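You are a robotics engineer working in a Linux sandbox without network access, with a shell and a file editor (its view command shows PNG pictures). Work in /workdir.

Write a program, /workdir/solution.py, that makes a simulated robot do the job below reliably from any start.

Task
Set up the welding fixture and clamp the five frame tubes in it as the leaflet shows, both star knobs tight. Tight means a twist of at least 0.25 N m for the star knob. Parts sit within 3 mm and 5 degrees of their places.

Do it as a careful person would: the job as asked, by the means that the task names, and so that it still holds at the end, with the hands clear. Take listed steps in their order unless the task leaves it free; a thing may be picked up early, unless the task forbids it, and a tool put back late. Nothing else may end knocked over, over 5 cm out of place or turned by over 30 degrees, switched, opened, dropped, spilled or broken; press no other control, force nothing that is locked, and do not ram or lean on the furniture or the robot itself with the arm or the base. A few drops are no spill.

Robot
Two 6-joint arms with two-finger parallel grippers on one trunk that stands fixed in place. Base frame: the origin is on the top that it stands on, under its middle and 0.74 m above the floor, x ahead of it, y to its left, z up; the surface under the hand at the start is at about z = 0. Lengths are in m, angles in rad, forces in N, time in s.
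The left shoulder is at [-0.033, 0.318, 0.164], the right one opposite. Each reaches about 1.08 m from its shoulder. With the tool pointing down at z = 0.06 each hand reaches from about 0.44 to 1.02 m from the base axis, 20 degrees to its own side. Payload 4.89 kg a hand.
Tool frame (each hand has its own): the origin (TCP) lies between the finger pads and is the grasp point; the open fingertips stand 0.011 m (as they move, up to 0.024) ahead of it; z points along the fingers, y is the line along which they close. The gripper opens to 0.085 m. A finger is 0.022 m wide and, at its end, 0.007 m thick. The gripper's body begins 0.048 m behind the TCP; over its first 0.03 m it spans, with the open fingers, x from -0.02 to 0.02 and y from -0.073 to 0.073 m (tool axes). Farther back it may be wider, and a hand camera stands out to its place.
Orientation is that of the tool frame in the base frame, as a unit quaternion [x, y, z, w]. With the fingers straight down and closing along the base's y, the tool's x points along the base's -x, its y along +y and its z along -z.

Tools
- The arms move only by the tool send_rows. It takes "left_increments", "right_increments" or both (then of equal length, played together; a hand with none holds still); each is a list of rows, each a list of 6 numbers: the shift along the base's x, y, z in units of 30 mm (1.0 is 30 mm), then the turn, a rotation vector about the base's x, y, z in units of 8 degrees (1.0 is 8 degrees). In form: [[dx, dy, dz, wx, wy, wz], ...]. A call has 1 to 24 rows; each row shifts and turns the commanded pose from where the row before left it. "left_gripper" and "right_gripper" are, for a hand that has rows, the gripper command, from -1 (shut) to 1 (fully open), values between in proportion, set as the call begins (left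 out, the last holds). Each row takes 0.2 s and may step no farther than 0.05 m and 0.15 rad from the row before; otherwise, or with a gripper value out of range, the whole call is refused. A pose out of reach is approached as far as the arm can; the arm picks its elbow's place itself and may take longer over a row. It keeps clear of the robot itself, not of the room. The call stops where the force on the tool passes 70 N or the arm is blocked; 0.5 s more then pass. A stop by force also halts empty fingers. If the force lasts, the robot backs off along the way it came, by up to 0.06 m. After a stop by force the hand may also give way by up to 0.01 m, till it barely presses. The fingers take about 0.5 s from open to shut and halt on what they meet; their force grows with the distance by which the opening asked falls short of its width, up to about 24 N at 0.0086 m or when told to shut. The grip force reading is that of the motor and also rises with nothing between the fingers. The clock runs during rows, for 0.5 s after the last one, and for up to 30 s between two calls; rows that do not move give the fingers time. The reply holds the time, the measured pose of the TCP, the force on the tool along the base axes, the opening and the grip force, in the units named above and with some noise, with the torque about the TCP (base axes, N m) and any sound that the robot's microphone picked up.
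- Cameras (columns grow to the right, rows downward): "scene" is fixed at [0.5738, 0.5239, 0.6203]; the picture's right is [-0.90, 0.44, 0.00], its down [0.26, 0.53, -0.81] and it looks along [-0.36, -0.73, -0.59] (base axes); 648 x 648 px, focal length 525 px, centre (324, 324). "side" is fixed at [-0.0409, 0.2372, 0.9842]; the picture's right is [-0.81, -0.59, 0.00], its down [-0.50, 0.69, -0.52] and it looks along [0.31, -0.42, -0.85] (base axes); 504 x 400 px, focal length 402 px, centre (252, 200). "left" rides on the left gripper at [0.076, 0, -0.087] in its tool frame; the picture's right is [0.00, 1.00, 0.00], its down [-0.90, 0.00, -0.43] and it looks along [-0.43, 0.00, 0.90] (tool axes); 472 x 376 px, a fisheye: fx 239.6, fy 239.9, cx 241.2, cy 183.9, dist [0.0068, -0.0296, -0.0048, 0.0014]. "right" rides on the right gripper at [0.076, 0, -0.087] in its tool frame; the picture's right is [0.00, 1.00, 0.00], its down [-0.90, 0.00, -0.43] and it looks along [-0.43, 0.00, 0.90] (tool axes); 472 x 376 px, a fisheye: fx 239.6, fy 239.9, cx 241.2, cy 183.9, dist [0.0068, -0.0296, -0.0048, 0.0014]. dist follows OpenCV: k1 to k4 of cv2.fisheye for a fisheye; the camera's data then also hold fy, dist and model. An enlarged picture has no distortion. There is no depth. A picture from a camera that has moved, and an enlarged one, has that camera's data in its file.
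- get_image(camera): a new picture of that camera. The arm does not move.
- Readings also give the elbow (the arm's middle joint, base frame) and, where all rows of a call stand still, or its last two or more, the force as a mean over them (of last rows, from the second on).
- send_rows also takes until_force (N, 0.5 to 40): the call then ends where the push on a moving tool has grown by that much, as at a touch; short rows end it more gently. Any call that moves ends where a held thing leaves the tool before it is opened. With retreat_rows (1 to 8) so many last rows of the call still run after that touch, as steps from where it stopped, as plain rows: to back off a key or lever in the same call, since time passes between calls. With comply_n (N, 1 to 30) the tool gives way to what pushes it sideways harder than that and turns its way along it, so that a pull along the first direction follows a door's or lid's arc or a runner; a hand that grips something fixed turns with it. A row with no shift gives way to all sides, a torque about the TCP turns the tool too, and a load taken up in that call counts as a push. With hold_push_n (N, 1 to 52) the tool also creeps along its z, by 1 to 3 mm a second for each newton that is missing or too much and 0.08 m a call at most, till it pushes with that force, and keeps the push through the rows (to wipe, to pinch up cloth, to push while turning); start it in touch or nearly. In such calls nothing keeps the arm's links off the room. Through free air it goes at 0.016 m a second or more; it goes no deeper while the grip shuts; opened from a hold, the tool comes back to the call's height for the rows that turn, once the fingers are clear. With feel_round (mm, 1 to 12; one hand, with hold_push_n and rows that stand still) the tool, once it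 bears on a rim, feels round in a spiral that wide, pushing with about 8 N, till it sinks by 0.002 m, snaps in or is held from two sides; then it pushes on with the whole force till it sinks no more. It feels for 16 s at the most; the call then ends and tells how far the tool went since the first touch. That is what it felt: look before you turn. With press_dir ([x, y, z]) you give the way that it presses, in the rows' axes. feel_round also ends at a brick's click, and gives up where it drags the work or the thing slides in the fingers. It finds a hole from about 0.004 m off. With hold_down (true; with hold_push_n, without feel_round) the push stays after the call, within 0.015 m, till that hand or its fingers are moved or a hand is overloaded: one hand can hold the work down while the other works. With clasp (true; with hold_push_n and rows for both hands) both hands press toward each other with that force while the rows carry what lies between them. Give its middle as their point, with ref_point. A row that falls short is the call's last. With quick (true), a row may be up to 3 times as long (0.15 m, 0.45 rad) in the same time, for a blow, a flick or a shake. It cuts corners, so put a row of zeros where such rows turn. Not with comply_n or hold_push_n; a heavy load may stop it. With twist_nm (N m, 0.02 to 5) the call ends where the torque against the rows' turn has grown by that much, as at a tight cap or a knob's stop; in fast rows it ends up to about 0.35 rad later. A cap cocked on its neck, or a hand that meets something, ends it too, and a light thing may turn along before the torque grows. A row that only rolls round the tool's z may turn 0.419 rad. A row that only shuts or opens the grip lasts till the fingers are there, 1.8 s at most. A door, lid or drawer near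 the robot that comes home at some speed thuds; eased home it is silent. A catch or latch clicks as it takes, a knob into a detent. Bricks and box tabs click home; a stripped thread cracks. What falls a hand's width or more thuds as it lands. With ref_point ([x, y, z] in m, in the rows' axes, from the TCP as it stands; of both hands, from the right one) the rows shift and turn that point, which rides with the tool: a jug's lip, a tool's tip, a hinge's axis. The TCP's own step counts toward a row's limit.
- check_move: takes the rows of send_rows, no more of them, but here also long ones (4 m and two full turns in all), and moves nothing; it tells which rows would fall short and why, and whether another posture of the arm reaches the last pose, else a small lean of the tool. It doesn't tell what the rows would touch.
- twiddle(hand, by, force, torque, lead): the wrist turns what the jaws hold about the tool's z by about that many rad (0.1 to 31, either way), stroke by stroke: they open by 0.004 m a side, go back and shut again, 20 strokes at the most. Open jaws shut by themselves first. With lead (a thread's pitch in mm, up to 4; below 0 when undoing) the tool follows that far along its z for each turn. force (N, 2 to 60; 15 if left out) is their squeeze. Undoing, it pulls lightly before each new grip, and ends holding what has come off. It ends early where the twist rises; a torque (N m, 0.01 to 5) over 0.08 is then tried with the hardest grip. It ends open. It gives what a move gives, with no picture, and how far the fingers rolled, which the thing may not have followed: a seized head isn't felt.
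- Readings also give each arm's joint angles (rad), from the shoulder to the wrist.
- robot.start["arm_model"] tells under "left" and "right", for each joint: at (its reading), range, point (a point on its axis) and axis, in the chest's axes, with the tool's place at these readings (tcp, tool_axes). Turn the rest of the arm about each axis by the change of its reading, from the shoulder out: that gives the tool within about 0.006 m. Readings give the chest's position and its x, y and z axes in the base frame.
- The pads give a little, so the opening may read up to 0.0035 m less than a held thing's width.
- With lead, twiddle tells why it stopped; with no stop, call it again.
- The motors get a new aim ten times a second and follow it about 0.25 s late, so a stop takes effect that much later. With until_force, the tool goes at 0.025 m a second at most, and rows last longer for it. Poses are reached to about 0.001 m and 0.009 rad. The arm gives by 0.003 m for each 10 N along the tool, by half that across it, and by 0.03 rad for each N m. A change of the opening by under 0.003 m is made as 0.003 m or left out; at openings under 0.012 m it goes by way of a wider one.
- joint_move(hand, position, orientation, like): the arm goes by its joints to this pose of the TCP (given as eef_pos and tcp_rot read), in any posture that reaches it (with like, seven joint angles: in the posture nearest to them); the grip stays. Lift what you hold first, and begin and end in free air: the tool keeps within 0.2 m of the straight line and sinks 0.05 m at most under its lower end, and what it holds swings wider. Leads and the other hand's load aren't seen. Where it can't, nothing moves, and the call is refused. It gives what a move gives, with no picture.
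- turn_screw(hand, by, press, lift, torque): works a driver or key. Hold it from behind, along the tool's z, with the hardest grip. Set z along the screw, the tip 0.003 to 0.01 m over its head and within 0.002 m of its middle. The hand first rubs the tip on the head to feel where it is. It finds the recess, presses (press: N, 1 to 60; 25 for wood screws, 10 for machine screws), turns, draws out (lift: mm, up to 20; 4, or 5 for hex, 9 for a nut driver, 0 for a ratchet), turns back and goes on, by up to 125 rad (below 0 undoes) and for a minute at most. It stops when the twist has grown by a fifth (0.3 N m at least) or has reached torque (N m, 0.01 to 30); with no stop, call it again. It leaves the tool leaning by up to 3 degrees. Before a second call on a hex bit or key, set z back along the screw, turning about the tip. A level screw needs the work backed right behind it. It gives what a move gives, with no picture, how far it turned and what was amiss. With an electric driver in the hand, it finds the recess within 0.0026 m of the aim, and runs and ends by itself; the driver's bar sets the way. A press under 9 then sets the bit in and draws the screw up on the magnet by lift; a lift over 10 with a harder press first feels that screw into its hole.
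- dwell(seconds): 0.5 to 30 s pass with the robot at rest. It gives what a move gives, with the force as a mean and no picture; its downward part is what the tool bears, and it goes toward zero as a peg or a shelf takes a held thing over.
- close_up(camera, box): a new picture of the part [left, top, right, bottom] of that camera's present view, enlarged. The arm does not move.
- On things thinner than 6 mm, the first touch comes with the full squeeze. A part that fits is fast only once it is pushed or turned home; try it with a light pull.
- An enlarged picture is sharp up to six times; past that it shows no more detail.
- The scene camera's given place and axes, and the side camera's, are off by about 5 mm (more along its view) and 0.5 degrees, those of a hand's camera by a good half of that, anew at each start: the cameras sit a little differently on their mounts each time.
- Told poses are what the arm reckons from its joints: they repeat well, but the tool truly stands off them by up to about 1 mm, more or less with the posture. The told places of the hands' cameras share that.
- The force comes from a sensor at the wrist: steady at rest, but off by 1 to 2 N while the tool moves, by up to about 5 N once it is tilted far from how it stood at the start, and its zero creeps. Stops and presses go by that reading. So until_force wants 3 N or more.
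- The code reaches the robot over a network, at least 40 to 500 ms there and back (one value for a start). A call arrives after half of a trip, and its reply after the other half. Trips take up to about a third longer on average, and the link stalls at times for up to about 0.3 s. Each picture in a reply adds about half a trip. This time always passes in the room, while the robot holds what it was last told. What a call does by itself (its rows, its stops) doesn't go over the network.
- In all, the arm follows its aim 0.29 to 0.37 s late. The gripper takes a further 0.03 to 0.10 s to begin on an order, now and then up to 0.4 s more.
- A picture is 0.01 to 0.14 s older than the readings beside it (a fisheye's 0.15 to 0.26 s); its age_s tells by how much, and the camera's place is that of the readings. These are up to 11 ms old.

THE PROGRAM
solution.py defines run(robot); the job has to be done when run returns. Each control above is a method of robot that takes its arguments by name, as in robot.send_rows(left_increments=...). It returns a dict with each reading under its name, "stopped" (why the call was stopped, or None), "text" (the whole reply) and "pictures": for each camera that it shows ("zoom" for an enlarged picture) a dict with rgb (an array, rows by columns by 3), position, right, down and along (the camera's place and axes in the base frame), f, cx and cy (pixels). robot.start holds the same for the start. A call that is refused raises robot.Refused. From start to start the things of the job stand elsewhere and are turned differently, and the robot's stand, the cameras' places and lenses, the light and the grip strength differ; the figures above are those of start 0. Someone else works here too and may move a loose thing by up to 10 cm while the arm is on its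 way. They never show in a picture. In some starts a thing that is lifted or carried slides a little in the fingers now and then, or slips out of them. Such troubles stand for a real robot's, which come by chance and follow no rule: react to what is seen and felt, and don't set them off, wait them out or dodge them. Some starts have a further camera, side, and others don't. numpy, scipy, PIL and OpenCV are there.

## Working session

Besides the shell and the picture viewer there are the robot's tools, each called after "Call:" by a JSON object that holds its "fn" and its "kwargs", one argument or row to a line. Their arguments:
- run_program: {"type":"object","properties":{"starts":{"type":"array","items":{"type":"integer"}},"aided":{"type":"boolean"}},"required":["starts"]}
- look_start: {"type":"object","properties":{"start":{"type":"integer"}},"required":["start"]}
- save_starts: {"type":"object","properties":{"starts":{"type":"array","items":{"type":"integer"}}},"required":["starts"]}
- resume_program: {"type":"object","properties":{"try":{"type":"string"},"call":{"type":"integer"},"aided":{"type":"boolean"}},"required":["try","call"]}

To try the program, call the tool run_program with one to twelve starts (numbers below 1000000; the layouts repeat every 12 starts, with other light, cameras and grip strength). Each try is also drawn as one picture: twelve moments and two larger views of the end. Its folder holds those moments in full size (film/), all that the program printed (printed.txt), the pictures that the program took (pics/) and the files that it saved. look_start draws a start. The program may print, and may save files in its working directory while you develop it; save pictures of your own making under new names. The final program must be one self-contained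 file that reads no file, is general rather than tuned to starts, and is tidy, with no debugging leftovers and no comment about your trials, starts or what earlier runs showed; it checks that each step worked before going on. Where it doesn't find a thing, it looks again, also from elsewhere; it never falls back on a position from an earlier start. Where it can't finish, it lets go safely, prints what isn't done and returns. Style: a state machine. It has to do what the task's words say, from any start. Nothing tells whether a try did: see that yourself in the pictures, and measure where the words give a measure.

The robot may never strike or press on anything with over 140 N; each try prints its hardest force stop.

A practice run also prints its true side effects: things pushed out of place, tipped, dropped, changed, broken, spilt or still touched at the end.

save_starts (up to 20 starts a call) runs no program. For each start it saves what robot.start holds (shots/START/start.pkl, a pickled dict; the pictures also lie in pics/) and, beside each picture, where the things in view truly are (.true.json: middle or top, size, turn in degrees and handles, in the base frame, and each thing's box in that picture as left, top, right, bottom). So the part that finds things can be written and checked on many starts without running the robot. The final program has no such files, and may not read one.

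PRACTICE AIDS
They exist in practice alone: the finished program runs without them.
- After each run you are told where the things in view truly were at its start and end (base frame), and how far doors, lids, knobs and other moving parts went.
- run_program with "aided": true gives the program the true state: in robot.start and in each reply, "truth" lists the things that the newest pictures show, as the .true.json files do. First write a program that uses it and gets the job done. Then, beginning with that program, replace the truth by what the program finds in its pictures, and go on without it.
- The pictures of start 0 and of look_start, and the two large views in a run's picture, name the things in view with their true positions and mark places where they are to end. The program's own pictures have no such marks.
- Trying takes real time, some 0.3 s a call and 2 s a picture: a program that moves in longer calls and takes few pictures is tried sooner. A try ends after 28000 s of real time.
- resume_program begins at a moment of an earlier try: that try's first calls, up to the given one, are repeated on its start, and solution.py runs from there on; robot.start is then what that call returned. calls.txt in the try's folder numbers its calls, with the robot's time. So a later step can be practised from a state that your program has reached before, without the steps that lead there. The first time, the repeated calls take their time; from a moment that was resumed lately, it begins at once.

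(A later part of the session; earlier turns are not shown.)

```bash
cd /workdir; cat src/10_head.py src/20_things.py
```

```text
"""Set up the welding fixture as its leaflet shows and tighten both star knobs.

The hand cameras find the plate and the parts, a small planner picks grips and
collision-free paths, and every part is seated by touch and checked by sight.
The job itself is the state machine `Job` at the end of this file.
"""
import heapq
import itertools
from contextlib import contextmanager, suppress
from dataclasses import dataclass, field, replace
from functools import cache, cached_property

import cv2
import numpy as np
from scipy import ndimage, optimize, special
from scipy.spatial.transform import Rotation

X, Y, Z = np.eye(3)
HANDS = ("right", "left")


class Trouble(Exception):
    """A step did not work; the state machine decides what follows."""


# ------------------------------------------------------------------ frames


def frame(position=(0, 0, 0), rotation=None):
    """A 4 x 4 pose."""
    pose = np.eye(4)
    pose[:3, 3] = position
    if rotation is not None:
        pose[:3, :3] = rotation
    return pose


def turn(vector, position=(0, 0, 0)):
    """The pose at a position that is turned by a rotation vector."""
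    return frame(position, Rotation.from_rotvec(vector).as_matrix())


def turn_about(point, vector):
    """The motion that turns by a rotation vector about a point."""
    return turn(vector, point) @ frame(-np.asarray(point))


def shifted(pose, offset):
    """A pose, or a stack of poses, moved in the base frame."""
    result = np.array(pose)
    result[..., :3, 3] += offset
    return result


def inverse(pose):
    return frame(-pose[:3, 3] @ pose[:3, :3], pose[:3, :3].T)


def apply(pose, points):
    return np.asarray(points) @ pose[:3, :3].T + pose[:3, 3]


def unit(vector):
    return vector / np.maximum(np.linalg.norm(vector, axis=-1, keepdims=True), 1e-12)


def length(vector):
    return np.linalg.norm(vector, axis=-1)


def angle(a, b):
    return np.arccos(np.clip(np.sum(unit(a) * unit(b), axis=-1), -1, 1))


def nearest_axis(direction):
    k = np.argmax(np.abs(direction))
    return np.eye(3)[k] * np.sign(direction[k])


def difference(start, end):
    """The shift and the rotation vector, in base axes, from one pose to another."""
    rotation = Rotation.from_matrix(end[:3, :3] @ start[:3, :3].T)
    return end[:3, 3] - start[:3, 3], rotation.as_rotvec()


def between(start, end, share):
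    shift, vector = difference(start, end)
    return shifted(turn_about(start[:3, 3], share * vector) @ start, share * shift)


def swing(a, b):
    """The shortest rotation vector that takes direction a to direction b."""
    return unit(np.cross(a, b)) * angle(a, b)


# ------------------------------------------------------------------ solids


@dataclass
class Prism:
    """A box along its own z with rounded side edges; a cylinder if fully rounded."""

    pose: np.ndarray
    half: tuple
    radius: float = 0.0
    bevel: tuple = (0.0, 0.0)
    colour: str = ""

    def moved(self, pose):
        return replace(self, pose=pose @ self.pose)

    def ring(self, z, inset=0.0):
        a, b = self.half[0] - self.radius, self.half[1] - self.radius
        steps = 1 if self.radius == 0 else 3 if a > 0 else 7
        points = []
        for k, (sx, sy) in enumerate(((1, 1), (-1, 1), (-1, -1), (1, -1))):
            for t in (k + np.linspace(0, 1, steps)) * np.pi / 2:
                r = self.radius - inset
                points.append((sx * a + r * np.cos(t), sy * b + r * np.sin(t), z))
        return apply(self.pose, points)

    def corners(self):
        h, (low, high) = self.half[2], self.bevel
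        rings = [self.ring(-h, low), self.ring(h, high)]
        rings += [self.ring(z) for z, cut in ((low - h, low), (h - high, high)) if cut]
        return np.vstack(rings)


def box(xs, ys, zs, rounding=0.0):
    low, high = np.array([xs, ys, zs]).T
    return Prism(frame((low + high) / 2), tuple((high - low) / 2), rounding, (0.6 * rounding,) * 2)


def painted(colour, prisms):
    return [replace(prism, colour=colour) for prism in prisms]


def cylinder(x, y, radius, zs, bevel=(0.0, 0.0)):
    return Prism(frame((x, y, np.mean(zs))), (radius, radius, np.ptp(zs) / 2), radius, bevel)


def rod(a, b, radius):
    """The cylinder that encloses a capsule."""
    a, b = np.asarray(a, float), np.asarray(b, float)
    pose = turn(swing(Z, b - a), (a + b) / 2)
    return Prism(pose, (radius, radius, length(b - a) / 2 + radius), radius)


class Solids:
    """A set of prisms, for distances and lines of sight."""

    def __init__(self, prisms):
        self.prisms = list(prisms)
        poses = np.array([p.pose for p in self.prisms]).reshape(-1, 4, 4)
        self.axes, self.middle = poses[:, :3, :3], poses[:, :3, 3]
        self.half = np.array([p.half for p in self.prisms]).reshape(-1, 3)
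        self.radius = np.array([p.radius for p in self.prisms])

    def of_colour(self, colour):
        return Solids(p for p in self.prisms if p.colour == colour)

    def distance(self, points, within=0.1):
        """Signed distance of each point from the nearest solid, up to a limit."""
        flat = np.reshape(points, (-1, 3))
        nearest = np.full(len(flat), within)
        extent = np.einsum("kij,kj->ki", np.abs(self.axes), self.half) + within
        low, high = self.middle - extent, self.middle + extent
        for k in np.flatnonzero(np.all((low < flat.max(0, initial=-9)) & (high > flat.min(0, initial=9)), axis=1)):
            near = np.flatnonzero(np.all((flat > low[k]) & (flat < high[k]), axis=1))
            d = np.abs((flat[near] - self.middle[k]) @ self.axes[k]) - self.half[k]
            a, b, along = d[:, 0] + self.radius[k], d[:, 1] + self.radius[k], d[:, 2]
            across = _corner_distance(a, b) - self.radius[k]
            nearest[near] = np.minimum(nearest[near], _corner_distance(across, along))
        return nearest.reshape(np.shape(points)[:-1])

    def first_hit(self, origin, directions):
        """How far each ray goes before it meets a solid."""
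        nearest = np.full(len(directions), np.inf)
        for axes, middle, half, radius in zip(self.axes, self.middle, self.half, self.radius):
            start, way = (origin - middle) @ axes, directions @ axes + 1e-12
            a, b = (-half - start) / way, (half - start) / way
            enter, leave = np.minimum(a, b).max(1), np.maximum(a, b).min(1)
            if radius == half[0]:
                speed = np.sum(way[:, :2] ** 2, axis=1)
                closest = -way[:, :2] @ start[:2] / speed
                chord = np.sqrt(np.maximum(closest ** 2 + (radius ** 2 - start[:2] @ start[:2]) / speed, 0))
                enter, leave = np.maximum(enter, closest - chord), np.minimum(leave, closest + chord)
            nearest = np.where((enter < leave) & (enter > 0), np.minimum(nearest, enter), nearest)
        return nearest


def _corner_distance(a, b):
    return np.hypot(np.maximum(a, 0), np.maximum(b, 0)) + np.minimum(np.maximum(a, b), 0)


def first_ball_hit(origin, directions, balls):
    """How far each ray goes before it meets one of the balls (x, y, z, radius)."""
    offset = balls[:, :3] - origin
    along = directions @ offset.T
    inside = balls[:, 3] ** 2 - (np.sum(offset ** 2, axis=1) - along ** 2)
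    depth = along - np.sqrt(np.maximum(inside, 0))
    return np.where((inside > 0) & (depth > 0), depth, np.inf).min(1)


# ------------------------------------------------------------------ the parts


@dataclass(eq=False)
class Kind:
    """A kind of part, in its own frame."""

    name: str
    count: int
    colour: str
    body: list                  # the prisms that show the colour
    grips: list                 # (point, closing axis, width, cost)
    depths: tuple               # where the fingertips may end from a grip point (ahead, aside), best first
    rests: list                 # turns in which it can lie on the bench, the handiest first
    alike: list                 # turns that leave it as it was
    period: float               # its shape repeats with this angle when seen from above
    pegs: list = field(default_factory=list)
    bore: float = 0.0
    entry: float = 0.0          # how far it goes into its holes or down its stud
    usual: int = 1              # so many of its rests are common
    trim: tuple = ()            # pieces of another colour, each as a Kind
    probes: tuple = ()          # over these points it is pressed if it may have jammed

    def __post_init__(self):
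        self.body = painted(self.colour, self.body)
        self.hulls = [p.corners() for p in self.body]
        self.corners = np.vstack(self.hulls + [p.corners() for p in self.pegs])
        shown = np.vstack(self.hulls)
        self.middle = (shown.min(0) + shown.max(0)) / 2
        self.size = length(self.corners - self.middle).max()
        self.skin, self.bulk = self._points(0.022), self._points(0.006)
        self.rests = [self.grounded(rest) for rest in self.rests]
        # (point, normal, whether it shows the colour): these tell top from bottom
        self.marks = [(np.r_[apply(peg.pose, X * (peg.radius - 0.003))[:2], z], normal, normal[2] > 0)
                      for peg in self.pegs
                      for z, normal in ((self.corners[:, 2].min(), -Z), (shown[:, 2].max(), Z))]

    def _points(self, spacing):
        """Points spread over the surface."""
        points = []
        for prism in self.body + self.pegs:
            axes = [np.linspace(-h, h, 2 + int(2 * h / spacing)) for h in prism.half]
            grid = np.array(list(itertools.product(*axes)))
            grid = grid[np.any(np.abs(grid) == prism.half, axis=1)]
            core = np.subtract(prism.half[:2], prism.radius)
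            beyond = grid[:, :2] - np.clip(grid[:, :2], -core, core)            # into the rounded edges
            grid[:, :2] += unit(beyond) * np.abs(beyond).max(1, keepdims=True) - beyond
            points.append(apply(prism.pose, grid))
        return np.vstack(points)

    def balls(self, pose):
        """The surface as balls for the collision check."""
        return np.c_[apply(pose, self.skin), np.zeros(len(self.skin))]

    def coloured(self, up):
        """The corners of the convex pieces that show the colour. Glossy parts show it only on top."""
        flat_on_top = np.abs(up[:2] if self in TUBES else up[2]).max() > 0.85
        if self is WASHER and abs(up[2]) < 0.3:
            return [hull[hull @ up > 0.008] for hull in self.hulls]
        if self.colour not in ("steel", "black") or not flat_on_top:
            return self.hulls
        heights = [hull @ nearest_axis(up) for hull in self.hulls]
        return [hull[h > h.max() - 0.0022] for hull, h in zip(self.hulls, heights)]

    def grounded(self, pose):
        """The pose moved up or down until its lowest corner is at zero."""
        return shifted(pose, -Z * apply(pose, self.corners)[:, 2].min())

    def resting(self, rest, yaw, x, y, floor):
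        """Its pose with the middle over (x, y), lying on a floor of that height."""
        pose = turn(yaw * Z) @ rest
        middle = apply(pose, self.middle)
        return shifted(pose, (x - middle[0], y - middle[1], floor))


class Lobes(Prism):
    """Two opposite lobes of a knob's star."""

    def ring(self, z, inset=0.0):
        t = np.radians(np.linspace((-30, 150), (30, 210), 9)).T.ravel()
        r = 0.022 + 0.002 * np.cos(6 * t) - inset
        return apply(self.pose, np.c_[r * np.cos(t), r * np.sin(t), np.full(len(t), z)])


def _spins(count):
    return [turn(Z * 2 * np.pi * k / count) for k in range(count)]


def _either_way_up(count):
    return [flip @ spin for flip in (UPRIGHT, FLIP) for spin in _spins(count)]


def _spokes(count):
    return [np.array([np.cos(t), np.sin(t), 0]) for t in np.arange(count) * np.pi / count]


def _tube(name, count, size, stations):
    grips = [(s * Z, axis, 0.025, 220 * size * abs(s)) for s in stations for axis in (X, Y)]
    return Kind(name, count, "steel", [Prism(np.eye(4), (0.0125, 0.0125, size / 2), 0.003)],
                grips, DEEP, [ON_SIDE], _either_way_up(4), np.pi, probes=(0.35 * size * Z, -0.35 * size * Z))


UPRIGHT, ON_SIDE, FLIP = np.eye(4), turn(X * np.pi / 2), turn(X * np.pi)
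DEEP = ((0.007, 0), (0.004, 0), (0, 0))
DEAREST = 9.0                   # a transfer that costs more goes by way of the bench
SHALLOW = ((0.0026, 0), (0.001, 0.006), (0.001, -0.006), (-0.0003, 0.0075), (-0.0003, -0.0075))

ANGLE = [box((-0.012, 0.062), (-0.012, 0.012), (0, 0.022), 0.002),
         box((-0.012, 0.012), (-0.012, 0.062), (0, 0.022), 0.002)]
PEGS = Kind("pegs", 4, "steel", [cylinder(x, y, 0.0078, (-0.014, 0), (0.002, 0)) for x, y in ((0.05, 0), (0, 0.05))],
            [], (), [], [], 0.0, pegs=ANGLE)
BLOCK = Kind(
    "corner block", 4, "red", ANGLE,
    [(s * along + 0.011 * Z, across, 0.024, 40 * abs(s - 0.03))
     for along, across in ((X, Y), (Y, X)) for s in (0.03, 0.036, 0.043, 0.05)]
    + [(0.036 * along + 0.011 * Z, unit(across - slope * Z), 0.024 + 0.014 * slope, DEAREST + 5 * slope)
       for along, across in ((X, Y), (Y, X)) for slope in (0.12, 0.24)],
    DEEP, [turn(np.radians(16.7) * unit(X - Y)), ON_SIDE, turn(-Y * np.pi / 2), FLIP], [UPRIGHT], 2 * np.pi,
    pegs=PEGS.body, entry=0.014, trim=(PEGS,), probes=(0.05 * X, 0.05 * Y))
LONG_TUBE = _tube("long tube", 2, 0.325, (0, -0.02, 0.02, -0.04, 0.04))
SHORT_TUBE = _tube("short tube", 3, 0.124, (0, -0.015, 0.015, -0.033, 0.033))
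PIN = Kind(
    "stop pin", 4, "brass",
    [cylinder(0, 0, 0.012, (0, 0.038), (0, 0.002)), cylinder(0, 0, 0.0078, (-0.014, 0), (0.002, 0))],
    [(z * Z, axis, 0.024, cost) for z, cost in ((0.02, 0), (0.029, 0.3)) for axis in _spokes(12)]
    + [(0.012 * Z, Z, 0.052, 2)],
    ((0.007, 0), (0.003, 0)), [UPRIGHT, ON_SIDE, FLIP], _spins(24), 0.0, entry=0.014, usual=2, probes=(0 * Z,))
BAR = Kind(
    "clamp bar", 2, "blue", [box((-0.09, 0.09), (-0.014, 0.014), (-0.005, 0.005), 0.0015)],
    [(s * X, Y, 0.028, 25 * abs(s) + 2000 * s ** 2 * (abs(s) > 0.03)) for s in np.arange(-4, 5) * 0.015]
    + [(0.02 * side * X, Z, 0.01, DEAREST) for side in (1, -1)],
    SHALLOW, [UPRIGHT, turn(X * np.radians(66)), ON_SIDE], _either_way_up(2), np.pi, bore=0.006, entry=0.027)
WASHER = Kind(
    "thick washer", 2, "steel", [cylinder(0, 0, 0.014, (-0.004, 0.004))],
    [(np.zeros(3), axis, 0.028, 0) for axis in _spokes(12)],
    SHALLOW, [UPRIGHT, ON_SIDE], _either_way_up(24), 0.0, bore=0.0065, entry=0.017)
STAR = [Lobes(spin @ frame(0.022 * Z), (0.024, 0.01, 0.008), 0.01, (0.001, 0.001)) for spin in _spins(6)[:3]]
HUB = Kind("hub", 2, "brass", [cylinder(0, 0, 0.011, (0, 0.014))], [], (), [ON_SIDE], [], 0.0, pegs=STAR)
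KNOB = Kind(
    "star knob", 2, "black", STAR,
    [(0.022 * Z, axis, 0.043, 0) for axis in _spokes(6)[1::2]] + [(0.022 * Z, axis, 0.048, 2) for axis in _spokes(3)]
    + [(0.005 * Z, axis, 0.022, 3) for axis in _spokes(12)] + [(0.015 * Z, Z, 0.03, 3)]
    + [(apply(spin, (0.019, 0, 0.022)), apply(spin, unit(Z - slope * X)), 0.016 + 0.012 * slope, 4 + 8 * slope)
       for spin in _spins(6) for slope in (0, 0.3)],
    DEEP, [UPRIGHT, turn(X * np.radians(55)), ON_SIDE, FLIP], _spins(24), np.pi / 3,
    pegs=HUB.body, entry=0.0105, trim=(HUB,))
KINDS = (BLOCK, LONG_TUBE, SHORT_TUBE, PIN, BAR, WASHER, KNOB)
TUBES = (LONG_TUBE, SHORT_TUBE)
PLUGS = (BLOCK, PIN)            # these may stand in holes


@dataclass(eq=False)
class Part:
    kind: Kind
    pose: np.ndarray
    score: float = 0.0
    place: object = None        # where it has been built in

    @property
    def middle(self):
        return apply(self.pose, self.kind.middle)

    def prisms(self):
        return [p.moved(self.pose) for p in self.kind.body + self.kind.pegs]


# ------------------------------------------------------------------ the fixture
# The plate's frame lies in the middle of its top, x across it toward the leaflet.

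PLATE_TOP = 0.040
HOLE_RADIUS = 0.008
STUDS = (-0.075, 0.075)
STUD_TOP = 0.052
THREAD_PITCH = 0.0015
HOLES = np.array([(0.05 * i, 0.05 * j + 0.025, 0) for i in range(-2, 3) for j in range(-4, 4)
                  if i or j not in (-2, 1)])
BETWEEN_HOLES = np.array([(0.05 * i + 0.025, 0.05 * j, 0) for i in range(-2, 2) for j in range(-3, 4)])
PLATE = ((-0.125, 0.125), (-0.2, 0.2))
BENCH = ((-0.455, 0.340), (-0.600, 0.660))
RACK = ((-0.141, 0.126), (0.229, 0.442))
RACK_TOP = 0.018


@dataclass(eq=False)
class Place:
    """Where a part belongs, in the plate's frame."""

    step: int
    kind: Kind
    pose: np.ndarray
    label: str
    part: Part = None
    doubted: bool = False       # its part has not been felt to go all the way down
    done: bool = False


def leaflet_places():
    """The places in the order of the leaflet's steps."""
    along_x, along_y = turn(Y * np.pi / 2), turn(X * np.pi / 2)
    corners = ((1, -1, 1), (1, 1, 2), (-1, -1, 0), (-1, 1, 3))
    steps = [
        (2, BLOCK, [turn(Z * quarter * np.pi / 2, (0.1 * i, 0.175 * j, 0)) for i, j, quarter in corners]),
        (3, LONG_TUBE, [shifted(along_y, (x, 0, 0.0125)) for x in (0.075, -0.075)]),
        (4, SHORT_TUBE, [shifted(along_x, (0, y, 0.0125)) for y in (-0.15, 0.15)]),
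        (5, PIN, [frame((0, y, 0)) for y in (-0.125, -0.025, 0.025, 0.125)]),
        (6, SHORT_TUBE, [shifted(along_x, (0, 0, 0.0125))]),
        (7, BAR, [frame((0, y, 0.030)) for y in STUDS]),
        (8, WASHER, [frame((0, y, 0.039)) for y in STUDS]),
        (9, KNOB, [frame((0, y, 0.043)) for y in STUDS]),
    ]
    return [Place(step, kind, pose, f"step {step}, {kind.name} {n} of {len(poses)}")
            for step, kind, poses in steps for n, pose in enumerate(poses, 1)]


def over(area, plate, xy):
    """Which of the spots (x, y) lie over an area of the plate's frame."""
    local = (np.asarray(xy)[..., :2] - plate[:2, 3]) @ plate[:2, :2]
    low, high = np.transpose(area)
    return np.all((local > low) & (local < high), axis=-1)


def ground(plate, xy):
    """The height of the bench, the rack or the plate at spots (x, y)."""
    return plate[2, 3] - PLATE_TOP + PLATE_TOP * over(PLATE, plate, xy) + RACK_TOP * over(RACK, plate, xy)


def _board(ys, foot, top):
    """A leaflet that leans from its foot (x, z) to its top (x, z), with the stand behind it."""
    (x0, z0), (x1, z1) = foot, top
    lean = turn(Y * np.arctan2(x1 - x0, z1 - z0), (x0, 0, z0))
    return box((0, 0.02), ys, (0, np.hypot(x1 - x0, z1 - z0))).moved(lean)


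def fixture(plate):
    """The plate with its lugs and studs, and the parts rack."""
    low = -PLATE_TOP
    prisms = painted("black", [box(*PLATE, (low, 0)), box((-0.02, 0.02), (-0.22, 0.22), (low, low + 0.004))])
    prisms += painted("steel", [box(*RACK, (low, low + RACK_TOP))] + [
        cylinder(0, y, radius, (0, top)) for y in STUDS for radius, top in ((0.005, STUD_TOP), (0.009, 0.005))])
    return [p.moved(plate) for p in prisms]


def surroundings(plate):
    """What stands round the fixture and has to be left alone."""
    low = -PLATE_TOP
    plinth = box((0.138, 0.35), (-0.225, 0.225), (low, low + 0.052))
    prisms = [replace(plinth, colour="blue"),
              _board((-0.198, 0.198), (0.146, 0.012), (0.32, 0.31)),          # leaflet
              box((0.2, 0.33), (-0.14, 0.14), (0, 0.2)),
              box((0.342, 0.6), (-2, 2), (low, 2)),                         # walls
              box((-1, 0.6), (1.33, 2), (low, 2)),
              box((-1.8, -0.55), (0.8, 1.4), (low, 0.2)),                   # cabinet
              box((-0.172, 0.008), (0.523, 0.675), (low, low + 0.035)),     # tray
              box((-0.17, 0.02), (0.68, 1.1), (low, low + 0.14)),           # next jobs
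              _board((0.595, 1.0), (0.12, low), (0.29, 0.26)),
              box((0.18, 0.3), (0.595, 1.0), (low, 0.08)),
              box((-0.16, 0.05), (-1.3, -0.755), (low, low + 0.08)),
              _board((-1.3, -0.74), (0.08, low), (0.27, 0.25))]
    return [p.moved(plate) for p in prisms]


def mast():
    """The camera mast in the middle of the robot's stand."""
    return [cylinder(0, 0, 0.047, (0, 0.075)), box((-0.09, 0.05), (-0.05, 0.05), (0.06, 0.12)),
            rod((0, 0, 0.12), (-0.15, 0, 0.9), 0.025), rod((-0.02, 0, 0.22), (-0.15, 0, 0.9), 0.045)]


UNSEEN_BENCH = [box((0.32, 1), (-2, 2), (0, 0.24)), box((0.7, 1), (-2, 2), (0, 2)), box((-1, 1), (0.72, 2), (0, 2))]
```

```bash
cd /workdir; cat src/90_job.py
```

```text
# ------------------------------------------------------------------ the job

MOST_STEPS = 900
MOST_TROUBLES = 40
MOST_SURVEYS = 6
KNOB_LIFTS = np.linspace(0, KNOB.entry, 3)
CALIBRATION_VIEWS = ((-0.03, -0.13, DOWN, 0.0), (0.05, -0.13, leaning(1.57, 0.3), 1.57), (0, 0, leaning(0, 0.5), 0.0),
                     (0.05, 0.13, DOWN, -1.57), (-0.03, 0.13, leaning(-1.57, 0.3), -2.8))


def patch(x, y, z, radius):
    """Points spread over a level square."""
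    span = np.linspace(-radius, radius, 5)
    return np.array([(x + a, y + b, z) for a in span for b in span])


def outer_points(kind, pose):
    """The points of a part that a look from above should see."""
    points = apply(pose, kind.skin)
    return points[points[:, 2] > np.median(points[:, 2]) - 0.001]


def ways_on(kind):
    """How a part may sit at its place: a bar can swivel on its stud, and a knob ride high on it."""
    if kind is KNOB:
        return [turn(Z * yaw, Z * lift) for yaw in np.radians((0, 20, 40)) for lift in KNOB_LIFTS]
    return [turn(Z * yaw) for yaw in np.radians(np.arange(-40, 41, 8))] if kind is BAR else [UPRIGHT]


def misplacement(kind, pose, place):
    """How far and by what angle a part is off a place."""
    shift = length(apply(pose, kind.middle) - apply(place, kind.middle))
    if kind in (PIN, WASHER, KNOB):
        lean = angle(pose[:3, 2], place[:3, 2])
        return shift, min(lean, np.pi - lean) if kind is WASHER else lean
    return shift, min(length(difference(pose, place @ like)[1]) for like in kind.alike)


def fits(kind, pose, place):
    shift, turned = misplacement(kind, pose, place)
    return shift < 0.0025 and turned < 0.07


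class Job:
    """A state machine: each state is a method that acts, checks, and returns the next state."""

    def __init__(self, robot):
        self.robot, self.work = robot, Workplace(robot)
        self.planner = Planner(self.work)
        self.places = leaflet_places()
        self.plan = None                # the transfer under way
        self.tug = None                 # or else the drag that has to go before it
        self.place = None               # the place that has just been filled
        self.views = []                 # the latest close views
        self.fresh = []                 # the parts that were found in them
        self.seen = None                # the part's pose as the hand last saw it
        self.down = None                # which way was down in the tool's frame as the part was lifted
        self.empty_torque = None        # at the wrist, before the part was taken
        self.gauged = False
        self.lost = None                # (kind, spot) of a part that is not where it was
        self.misses = []                # parts that could not be had where they seemed to be
        self.dragged = []               # the kinds of the parts that have been dragged
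        self.attempts = 0               # failed ones in this transfer
        self.setbacks = 0               # troubles since the last success or survey
        self.steps = self.troubles = self.surveys = 0

    def run(self):
        state = self.find_fixture
        while state:
            state = self.step(state)

    def step(self, state):
        endings = (self.let_go, self.finish, self.report)
        self.steps += 1
        if state not in endings and (self.steps > MOST_STEPS or self.troubles > MOST_TROUBLES):
            return self.let_go
        try:
            return state()
        except (Trouble, self.robot.Refused) as trouble:
            print(f"{state.__name__}: {trouble}")
            self.troubles += 1
            self.setbacks += 1
            return endings[endings.index(state) + 1] if state in endings else self.recover

    # ---- getting to know the bench

    def find_fixture(self):
        work = self.work
        for height, hand in itertools.product((0.42, 0.52), work.hands):
            for y in np.array([-0.45, -0.2, 0.05, -0.7]) * hand.arm.mirror[1]:
                work.call_on(hand)
                work.travel(hand, tool_down((0.38, y, height)))
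                plate, share = find_plate(work.snap(hand, patch(0.42, y, 0, 0.3)))
                if share > 0.8:
                    work.plate = plate
                    work.choose_parking()
                    return self.calibrate
        print("The fixture plate was not found.")
        return self.finish

    def calibrate(self):
        """Each hand measures the plate and its own camera's mount."""
        work = self.work
        for hand in [hand for hand in work.hands if hand.plate is None]:
            views = [work.look(apply(work.plate, HOLES[length(HOLES - (x, y, 0)) < 0.11] + 0.002 * Z), 0.22, hand,
                               margin=0.02, sight=sight, yaw=yaw + 0.5 * self.troubles)
                     for x, y, sight, yaw in CALIBRATION_VIEWS]
            views = [view for view in views if view]
            if len(views) > 1:
                if calibrate(hand.camera, views, work.plate, Solids(work.furniture())) < 0.8:
                    raise Trouble("the plate's holes do not fit the pictures")
                shift, vector = difference(np.eye(4), hand.camera.plate)
                hand.plate = work.plate = turn(Z * vector[2], (*shift[:2], PLATE_TOP))
        ready = [hand for hand in work.hands if hand.plate is not None]
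        if not ready:
            raise Trouble("no hand can get a good look at the plate")
        for hand in work.hands:
            if hand.plate is None:
                hand.plate, hand.camera.plate, hand.camera.grey = work.plate, work.plate, ready[0].camera.grey
        return self.survey

    def survey(self):
        """Look the whole bench over, each time from another side, for the parts that are not known."""
        work, views = self.work, []
        sight = leaning(2.1 * self.surveys, 0.35) if self.surveys else DOWN
        self.surveys, self.setbacks, self.lost, self.views, self.fresh = self.surveys + 1, 0, None, [], []
        standing = Solids(surroundings(work.plate) + mast())
        for row, y in enumerate(np.linspace(0.5, -0.5, 6)):
            for x in (-0.28, -0.05, 0.2)[::1 if row % 2 else -1]:
                points = apply(work.plate, patch(x, y, -0.02, 0.11))
                points = points[standing.distance(points) > 0]
                if len(points) > 3:
                    points[:, 2] = ground(work.plate, points) + 0.02
                    views.append(work.look(points, 0.36, margin=0.08, sight=sight))
        views = [view for view in views if view]
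        corners = apply(work.plate, [(x, y, 0) for x in BENCH[0] for y in BENCH[1]])
        chart = Chart(corners.min(0)[:2], corners.max(0)[:2], work.plate)
        self.trust(self.take_stock(views, chart, SURE if self.surveys > 1 else FOUND))
        return self.choose

    def search(self):
        """Look from all sides at the spot where a part went missing."""
        work, (kind, spot) = self.work, self.lost
        points = patch(spot[0], spot[1], 0, 0.07)
        points[:, 2] = ground(work.plate, points) + 0.03
        sights = [DOWN] + [leaning(azimuth, 0.5) for azimuth in np.arange(3) * 2.1 + 0.9 * self.troubles]
        views = [work.look(points, 0.28 + kind.size / 2, margin=0.08 + kind.size / 2, sight=sight) for sight in sights]
        self.views, self.lost, reach = [view for view in views if view], None, 0.2 + kind.size
        self.fresh = self.take_stock(self.views, Chart(spot[:2] - reach, spot[:2] + reach, work.plate), SURE)
        found = sum(part.kind is kind and not self.doubts(part) for part in work.parts) == kind.count
        return self.choose if found or self.surveys >= MOST_SURVEYS else self.survey

    def take_stock(self, views, chart, sure):
        """Forget loose parts that are gone or in doubt. Returns the missing ones that are found."""
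        work, found = self.work, []
        for part in [part for part in work.parts if part.place is None and chart.covers(part.middle)]:
            near, solids = showing(views, part.kind, part.pose), Solids(work.things(but=part))
            in_sight = any(view.sees(outer_points(part.kind, part.pose), solids).all() for view in near)
            if self.doubts(part) or in_sight and refined(part.kind, part.pose, near, solids).score < 0.5 * part.score:
                work.parts.remove(part)
        for kind in KINDS:
            missing = kind.count - sum(part.kind is kind for part in work.parts)
            if missing:
                guesses = [work.plate @ place.pose @ way for place in self.wanted(kind) for way in ways_on(kind)]
                parts = find_parts(kind, missing, views, chart, work.plate, work.things(), guesses, self.misses, sure)
                work.parts += parts
                found += [part for part in parts if not self.adopt(part)]
        return found

    def adopt(self, part):
        """Leave a part where it is found if that is its place."""
        for place in self.wanted(part.kind):
            pose = self.work.plate @ place.pose
            if any(fits(part.kind, part.pose, shifted(pose, Z * lift)) for lift in KNOB_LIFTS * (part.kind is KNOB)):
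                part.pose, part.place, place.part, place.doubted = pose, place, part, True
                return True
        return False

    def forget(self, part):
        """Have a part searched for."""
        self.work.parts.remove(part)
        if part.place:
            part.place.part = None
        self.lost = part.kind, part.middle

    def miss(self, part):
        """Have a part searched for, and hold it against its spot that it could not be had there."""
        self.misses.append(replace(part))
        self.forget(part)

    def doubts(self, part):
        return times_missed(part, self.misses) > 2

    def trust(self, parts):
        self.misses = [miss for miss in self.misses if not any(times_missed(part, [miss]) for part in parts)]

    # ---- one transfer

    def open_places(self):
        """The places that the leaflet's present step still has to fill."""
        waiting = [place for place in self.places if not place.done]
        return [place for place in waiting if place.step == waiting[0].step]

    def wanted(self, kind):
        return [place for place in self.open_places() if place.kind is kind and place.part is None]

    def choose(self):
        """Decide what comes next. Whatever lies astray on the plate is cleared first."""
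        work, places = self.work, self.open_places()
        self.plan, self.attempts = None, 0
        if not places:
            return self.finish
        if self.setbacks > 5 and self.surveys < MOST_SURVEYS:
            return self.survey
        self.place = next((place for place in places if place.part), None)
        if self.place:
            return self.tighten if self.place.kind is KNOB else self.verify
        loose = [part for part in work.parts if part.place is None]
        astray = [part for part in loose if over(PLATE, work.plate, part.middle)]
        due = [part for part in loose if part.kind is places[0].kind]
        parts = astray[:1] or [part for part in due if part in self.fresh] or due
        if not parts:
            print(f"No {places[0].kind.name} is known.")
            return self.survey if self.surveys < MOST_SURVEYS else self.finish
        self.plan = self.planner.best(parts, self.wanted(parts[0].kind), work.hands)
        part = self.plan.part if self.plan else parts[0]
        if part not in self.fresh:
            if self.plan is None:
                self.forget(part)
            return self.inspect if self.plan else self.search
        awkward = self.plan is None or times_missed(part, self.misses) % 3 == 2
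        return self.way_round(part) if awkward else self.approach

    def topmost(self, place):
        """The last place that has been filled on top of a place, or that place itself."""
        return [other for other in self.places if other.part and length((other.pose - place.pose)[:2, 3]) < 0.001][-1]

    def way_round(self, part):
        """The state that follows when a part is hard to get at: it is dragged, or what hinders is taken out again."""
        self.tug = self.planner.tug(part)
        if self.tug is None or self.dragged.count(part.kind) > 1:
            for place in map(self.topmost, self.planner.hindrances(part, self.places)):
                plan = place.kind is not KNOB and self.planner.relay(place.part, [], self.work.hands)
                if plan:
                    self.plan, place.part, place.done = plan, None, False
                    plan.part.place, plan.part.score = None, FOUND
                    self.trust([part])
                    return self.inspect
        if self.plan is None and self.tug is None:
            self.miss(part)
            raise Trouble(f"no hand can get hold of the {part.kind.name}")
        return self.drag if self.tug else self.approach

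    def drag(self):
        """Draw a part that cannot be gripped where it lies to a better spot, and look for it there."""
        work, tug, self.plan = self.work, self.tug, None
        work.call_on(tug.hand)
        tug.hand.grip(NARROW)
        work.travel(tug.hand, tug.berth.hover)
        work.spurned.append((tug.hand, tug.berth.pose))
        self.dragged.append(tug.part.kind)
        self.miss(tug.part)
        draw_along(tug)
        self.trust([tug.part])
        self.lost, self.troubles = (tug.part.kind, tug.part.middle + tug.way), self.troubles + 1
        if tug.hand.line(shifted(tug.hand.aim, Z * tug.berth.lift), until_force=15):
            raise Trouble("the hand caught on something as it rose")
        work.rise(tug.hand)
        return self.search

    def inspect(self):
        """Look at the part closely, for it may have been moved, and plan anew with what is seen."""
        work, hand, part = self.work, self.plan.hand, self.plan.part
        kind, pick = part.kind, self.plan.pick.pose
        view = work.look(outer_points(kind, part.pose), 0.2 + kind.size, hand, margin=0.08,
                         sight=leaning(np.arctan2(pick[1, 1], pick[0, 1]), 0.3),
                         yaw=np.arctan2(-pick[1, 0], -pick[0, 0]))
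        if view is None:
            raise Trouble(f"the {hand.name} hand cannot get a look at the {kind.name}")
        seen = refined(kind, part.pose, [view], Solids(work.things(but=part)))
        if seen.score < max(FOUND, 0.75 * part.score) or misplacement(kind, seen.pose, part.pose)[0] > 0.01:
            self.plan = None
            self.forget(part)
            raise Trouble(f"the {kind.name} does not show as it did")
        part.pose, self.views, self.fresh = seen.pose, [view], [part]
        self.plan = self.planner.plan(hand, part, [self.plan.goal], self.plan.cost + 3)
        return self.approach if self.plan else self.choose

    def approach(self):
        """Hover over the part and measure it once more from there."""
        work, plan = self.work, self.plan
        hand, part, kind = plan.hand, plan.part, plan.part.kind
        work.call_on(hand)
        hand.grip(plan.pick.opening)
        work.travel(hand, plan.pick.hover)
        points = outer_points(kind, part.pose)
        points = points[length(points - plan.pick.pose[:3, 3]) < 0.09]
        view = work.snap(hand, widened(points, 0.02))
        solids = Solids(work.things(but=part))
        play = NEARLY_LYING if kind is BLOCK else LYING
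        self.seen = fit(kind, part.pose, self.views + [view], solids, play, reaches=(0.004, 0.002, 0.001))
        self.views, self.fresh = [], []
        if score(kind, self.seen, [view], solids) < 0.45 * part.score:
            raise Trouble(f"the {kind.name} does not show where it should be")
        return self.grasp

    def grasp(self):
        work, plan = self.work, self.plan
        hand, part = plan.hand, plan.part
        target = self.seen @ plan.grip
        above_it = shifted(target, 0.028 * unit(Z - target[2, 1] * target[:3, 1]))
        hand.line(shifted(above_it, Z * (plan.pick.lift - 0.028)))
        self.empty_torque = hand.wrist_torque
        if hand.line(above_it, until_force=6) or hand.line(target, step=0.003, until_force=5):
            short = hand.pose[2, 3] - target[2, 3]
            if short > 0.003:
                raise Trouble(f"the fingers met something {1000 * short:.0f} mm above the {part.kind.name}")
            hand.line(shifted(hand.aim, Z * 0.0012))
        hand.grip(0)
        if abs(hand.width - plan.width) > 0.005:
            raise Trouble(f"the fingers shut to {1000 * hand.width:.0f} mm on the {part.kind.name}")
        work.parts.remove(part)
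        shift, vector = difference(np.eye(4), inverse(target) @ hand.pose)      # the pads centre the part
        part.pose = inverse(plan.grip @ turn(vector * Y, shift * (X + Z)))
        hand.held, hand.held_width = part, hand.width
        self.down, self.gauged = -hand.pose[2, :3], False
        return self.lift

    def lift(self):
        """Lift the part into free air. One that does not come as it should is left where it was."""
        hand, kind, pick = self.plan.hand, self.plan.part.kind, self.plan.pick
        lying = hand.aim @ hand.held.pose
        lifted, *onward = (shifted(lying, offset) for offset in pick.way_out)
        stuck = hand.lower(lifted, 25, step=0.01)
        if stuck or kind is LONG_TUBE and imbalance(hand, self.empty_torque) > 0.02:
            hand.lower(lying, 12, step=0.003)
            self.open_hand(hand, pick.opening, hand.load)
            raise Trouble(f"the {kind.name} {'is stuck' if stuck else 'hangs out of balance'}")
        if any(hand.lower(pose, 6) for pose in onward):
            raise Trouble(f"the {kind.name} met something as it was drawn out")
        return self.carry

    def carry(self):
        self.work.travel(self.plan.hand, self.plan.drop.hover)
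        self.plan.hand.check_hold()
        return self.seat if self.gauged else self.gauge

    def gauge(self):
        """See whether the part has slid in the fingers, and allow for it."""
        work, plan = self.work, self.plan
        hand, part, kind = plan.hand, plan.part, plan.part.kind
        points = apply(hand.load, kind.skin)
        view = work.snap(hand, widened(points[length(points - hand.pose[:3, 3]) < 0.1], 0.012))
        hand.check_hold()
        pose = slide(kind, hand.load, view, (self.down, -hand.pose[2, :3]))
        self.gauged = True
        if pose is None:
            return self.seat
        pitch = length(difference(hand.load, pose)[1])
        part.pose = inverse(hand.pose) @ pose
        print(f"The {kind.name} has slid in the fingers.")
        if plan.place:
            plan.place.doubted = True
        if plan.place is None or pitch < 0.1:
            self.plan = self.planner.plan(hand, part, [plan.goal], plan.cost + 3) or plan
        return self.put_aside if self.plan is plan else self.carry

    def put_aside(self):
        """Put the held part on the bench to take it afresh: back where it lay, if that was on the bench."""
        hand, part, plate = self.plan.hand, self.plan.part, self.work.plate
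        plan = None
        if self.plan.place and apply(self.seen, part.kind.corners)[:, 2].min() < 0.002:
            plan = self.planner.plan(hand, part, [Goal(inverse(plate) @ self.seen[None])], 2 * DEAREST)
        plan = plan or self.planner.relay(part, self.wanted(part.kind), [hand])
        if plan is None:
            print(f"There is no spot to put the {part.kind.name} down.")
            return self.let_go
        self.plan, self.attempts = plan, 0
        return self.carry

    def seat(self):
        plan = self.plan
        hand, kind = plan.hand, plan.part.kind
        target = hand.plate @ plan.target
        if plan.place is None:
            set_down(hand, target)
        elif kind in TUBES:
            outward = hand.plate[:3, :3] @ np.sign(plan.target[:3, 3] * (1, 1, 0))
            leans = np.sign(hand.pose[:3, 2] @ target[:3, 2] + 1e-9)
            lay_tube(hand, target, outward, leans * (-1) ** self.attempts)
        elif kind is KNOB:
            start_thread(hand, target, feel=self.attempts > 0)
        else:
            push_home(hand, target)
        return self.release

    def release(self):
        plan = self.plan
        height = height_over(plan.hand, plan.hand.plate @ plan.target)
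        self.open_hand(plan.hand, plan.drop.opening, self.work.plate @ plan.target)
        if plan.place:
            plan.part.place, plan.place.part = plan.place, plan.part
            plan.place.doubted |= abs(height) > FLUSH
        if plan.hand.line(shifted(plan.hand.aim, Z * plan.drop.lift), until_force=15):
            raise Trouble("the hand caught on something as it rose")
        return self.choose

    def open_hand(self, hand, opening, pose):
        """Let go of the held part, which stays at that pose."""
        hand.grip(opening)
        hand.take_bearings()
        part, hand.held = hand.held, None
        part.pose = pose
        self.work.parts.append(part)

    def verify(self):
        """See that the part is in its place."""
        work, place = self.work, self.place
        part, kind = place.part, place.kind
        view = work.look(outer_points(kind, part.pose), 0.17 + kind.size, margin=0.03)
        if view is None:
            raise Trouble(f"no hand can get a look at the {kind.name}")
        target = view.camera.plate @ inverse(work.plate) @ part.pose
        seen = refined(kind, target, [view], Solids(work.things(but=part)))
        if seen.score < FOUND or not fits(kind, seen.pose, target):
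            self.forget(part)
            raise Trouble(f"the {kind.name} does not show in its place")
        return self.tamp if place.doubted and kind.probes else self.tick_off

    def tamp(self):
        """Press a part that may have jammed on its way in, and feel that it is down. If not, it is seated anew."""
        work, place, part = self.work, self.place, self.place.part
        for _ in range(3):
            heights = []
            for hand, spot in self.planner.tampers(part):
                work.call_on(hand)
                hand.grip(NARROW)
                work.travel(hand, spot.hover)
                heights.append(press_down(hand, hand.plate @ inverse(work.plate) @ spot.pose))
                hand.line(spot.hover)
            if max(heights, default=0) < 0.002:
                return self.tick_off
        part.pose, part.score, part.place, place.part = shifted(part.pose, Z * np.mean(heights)), FOUND, None, None
        raise Trouble(f"the {part.kind.name} stands {1000 * max(heights):.0f} mm too high")

    def tick_off(self):
        self.place.done, self.setbacks = True, 0
        return self.choose

    def tighten(self):
        """Turn a knob that has been started on its stud until it is tight."""
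        work, place = self.work, self.place
        hand, spot = self.planner.wrench(place)
        work.call_on(hand)
        hand.grip(spot.opening)
        work.travel(hand, spot.hover)
        try:
            if hand.line(spot.pose, step=0.005, until_force=6):
                raise Trouble("the fingers met something above the knob")
            screw_down(hand)
            check_knob(hand, hand.plate @ place.pose)
        except Trouble:
            self.forget(place.part)
            raise
        work.rise(hand)
        return self.tick_off

    # ---- when something goes wrong, and at the end

    def get_clear(self, hand):
        """Find out whether a hand still holds its part, and lift it."""
        hand.follow([hand.aim] * 2)
        hand.aim = hand.pose
        if hand.held and not hand.holds():
            self.lost = hand.held.kind, self.work.whereabouts(hand.held)
            hand.held = self.plan = None
        if not hand.held and hand.opening == 0:
            hand.grip(hand.width + 0.012)
        self.work.rise(hand)

    def recover(self):
        """Get clear and take the job up again."""
        work = self.work
        for hand in work.hands:
            self.get_clear(hand)
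        if work.plate is None:
            return self.find_fixture
        if any(hand.plate is None for hand in work.hands):
            return self.calibrate
        plan = self.plan
        if plan and plan.hand.held:
            self.attempts, self.gauged = self.attempts + 1, False
            if plan.place and self.attempts < 2 + (plan.part.kind in TUBES):
                return self.carry
            work.spurned.append((plan.hand, plan.drop.pose))
            return self.put_aside
        if plan and plan.part.place is None:
            work.spurned.append((plan.hand, plan.pick.pose))
            self.miss(plan.part)
        self.plan = None
        return self.search if self.lost else self.choose

    def let_go(self):
        """The job cannot be finished: set down gently what is held."""
        for hand in self.work.hands:
            self.get_clear(hand)
            if hand.held:
                plan = self.planner.relay(hand.held, [], [hand])
                if plan:
                    with suppress(Trouble):
                        self.work.travel(hand, plan.drop.hover)
                hand.line(shifted(hand.aim, -Z * hand.aim[2, 3]), step=0.004, until_force=4)
                self.open_hand(hand, hand.width + 0.012, hand.load)
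        return self.finish

    def finish(self):
        for hand in self.work.hands:
            self.work.rise(hand)
            self.work.park(hand)
        return self.report

    def report(self):
        undone = [place.label for place in self.places if not place.done]
        print("Not done: " + "; ".join(undone) if undone else "The fixture is set up and both knobs are tight.")


def run(robot):
    Job(robot).run()
```

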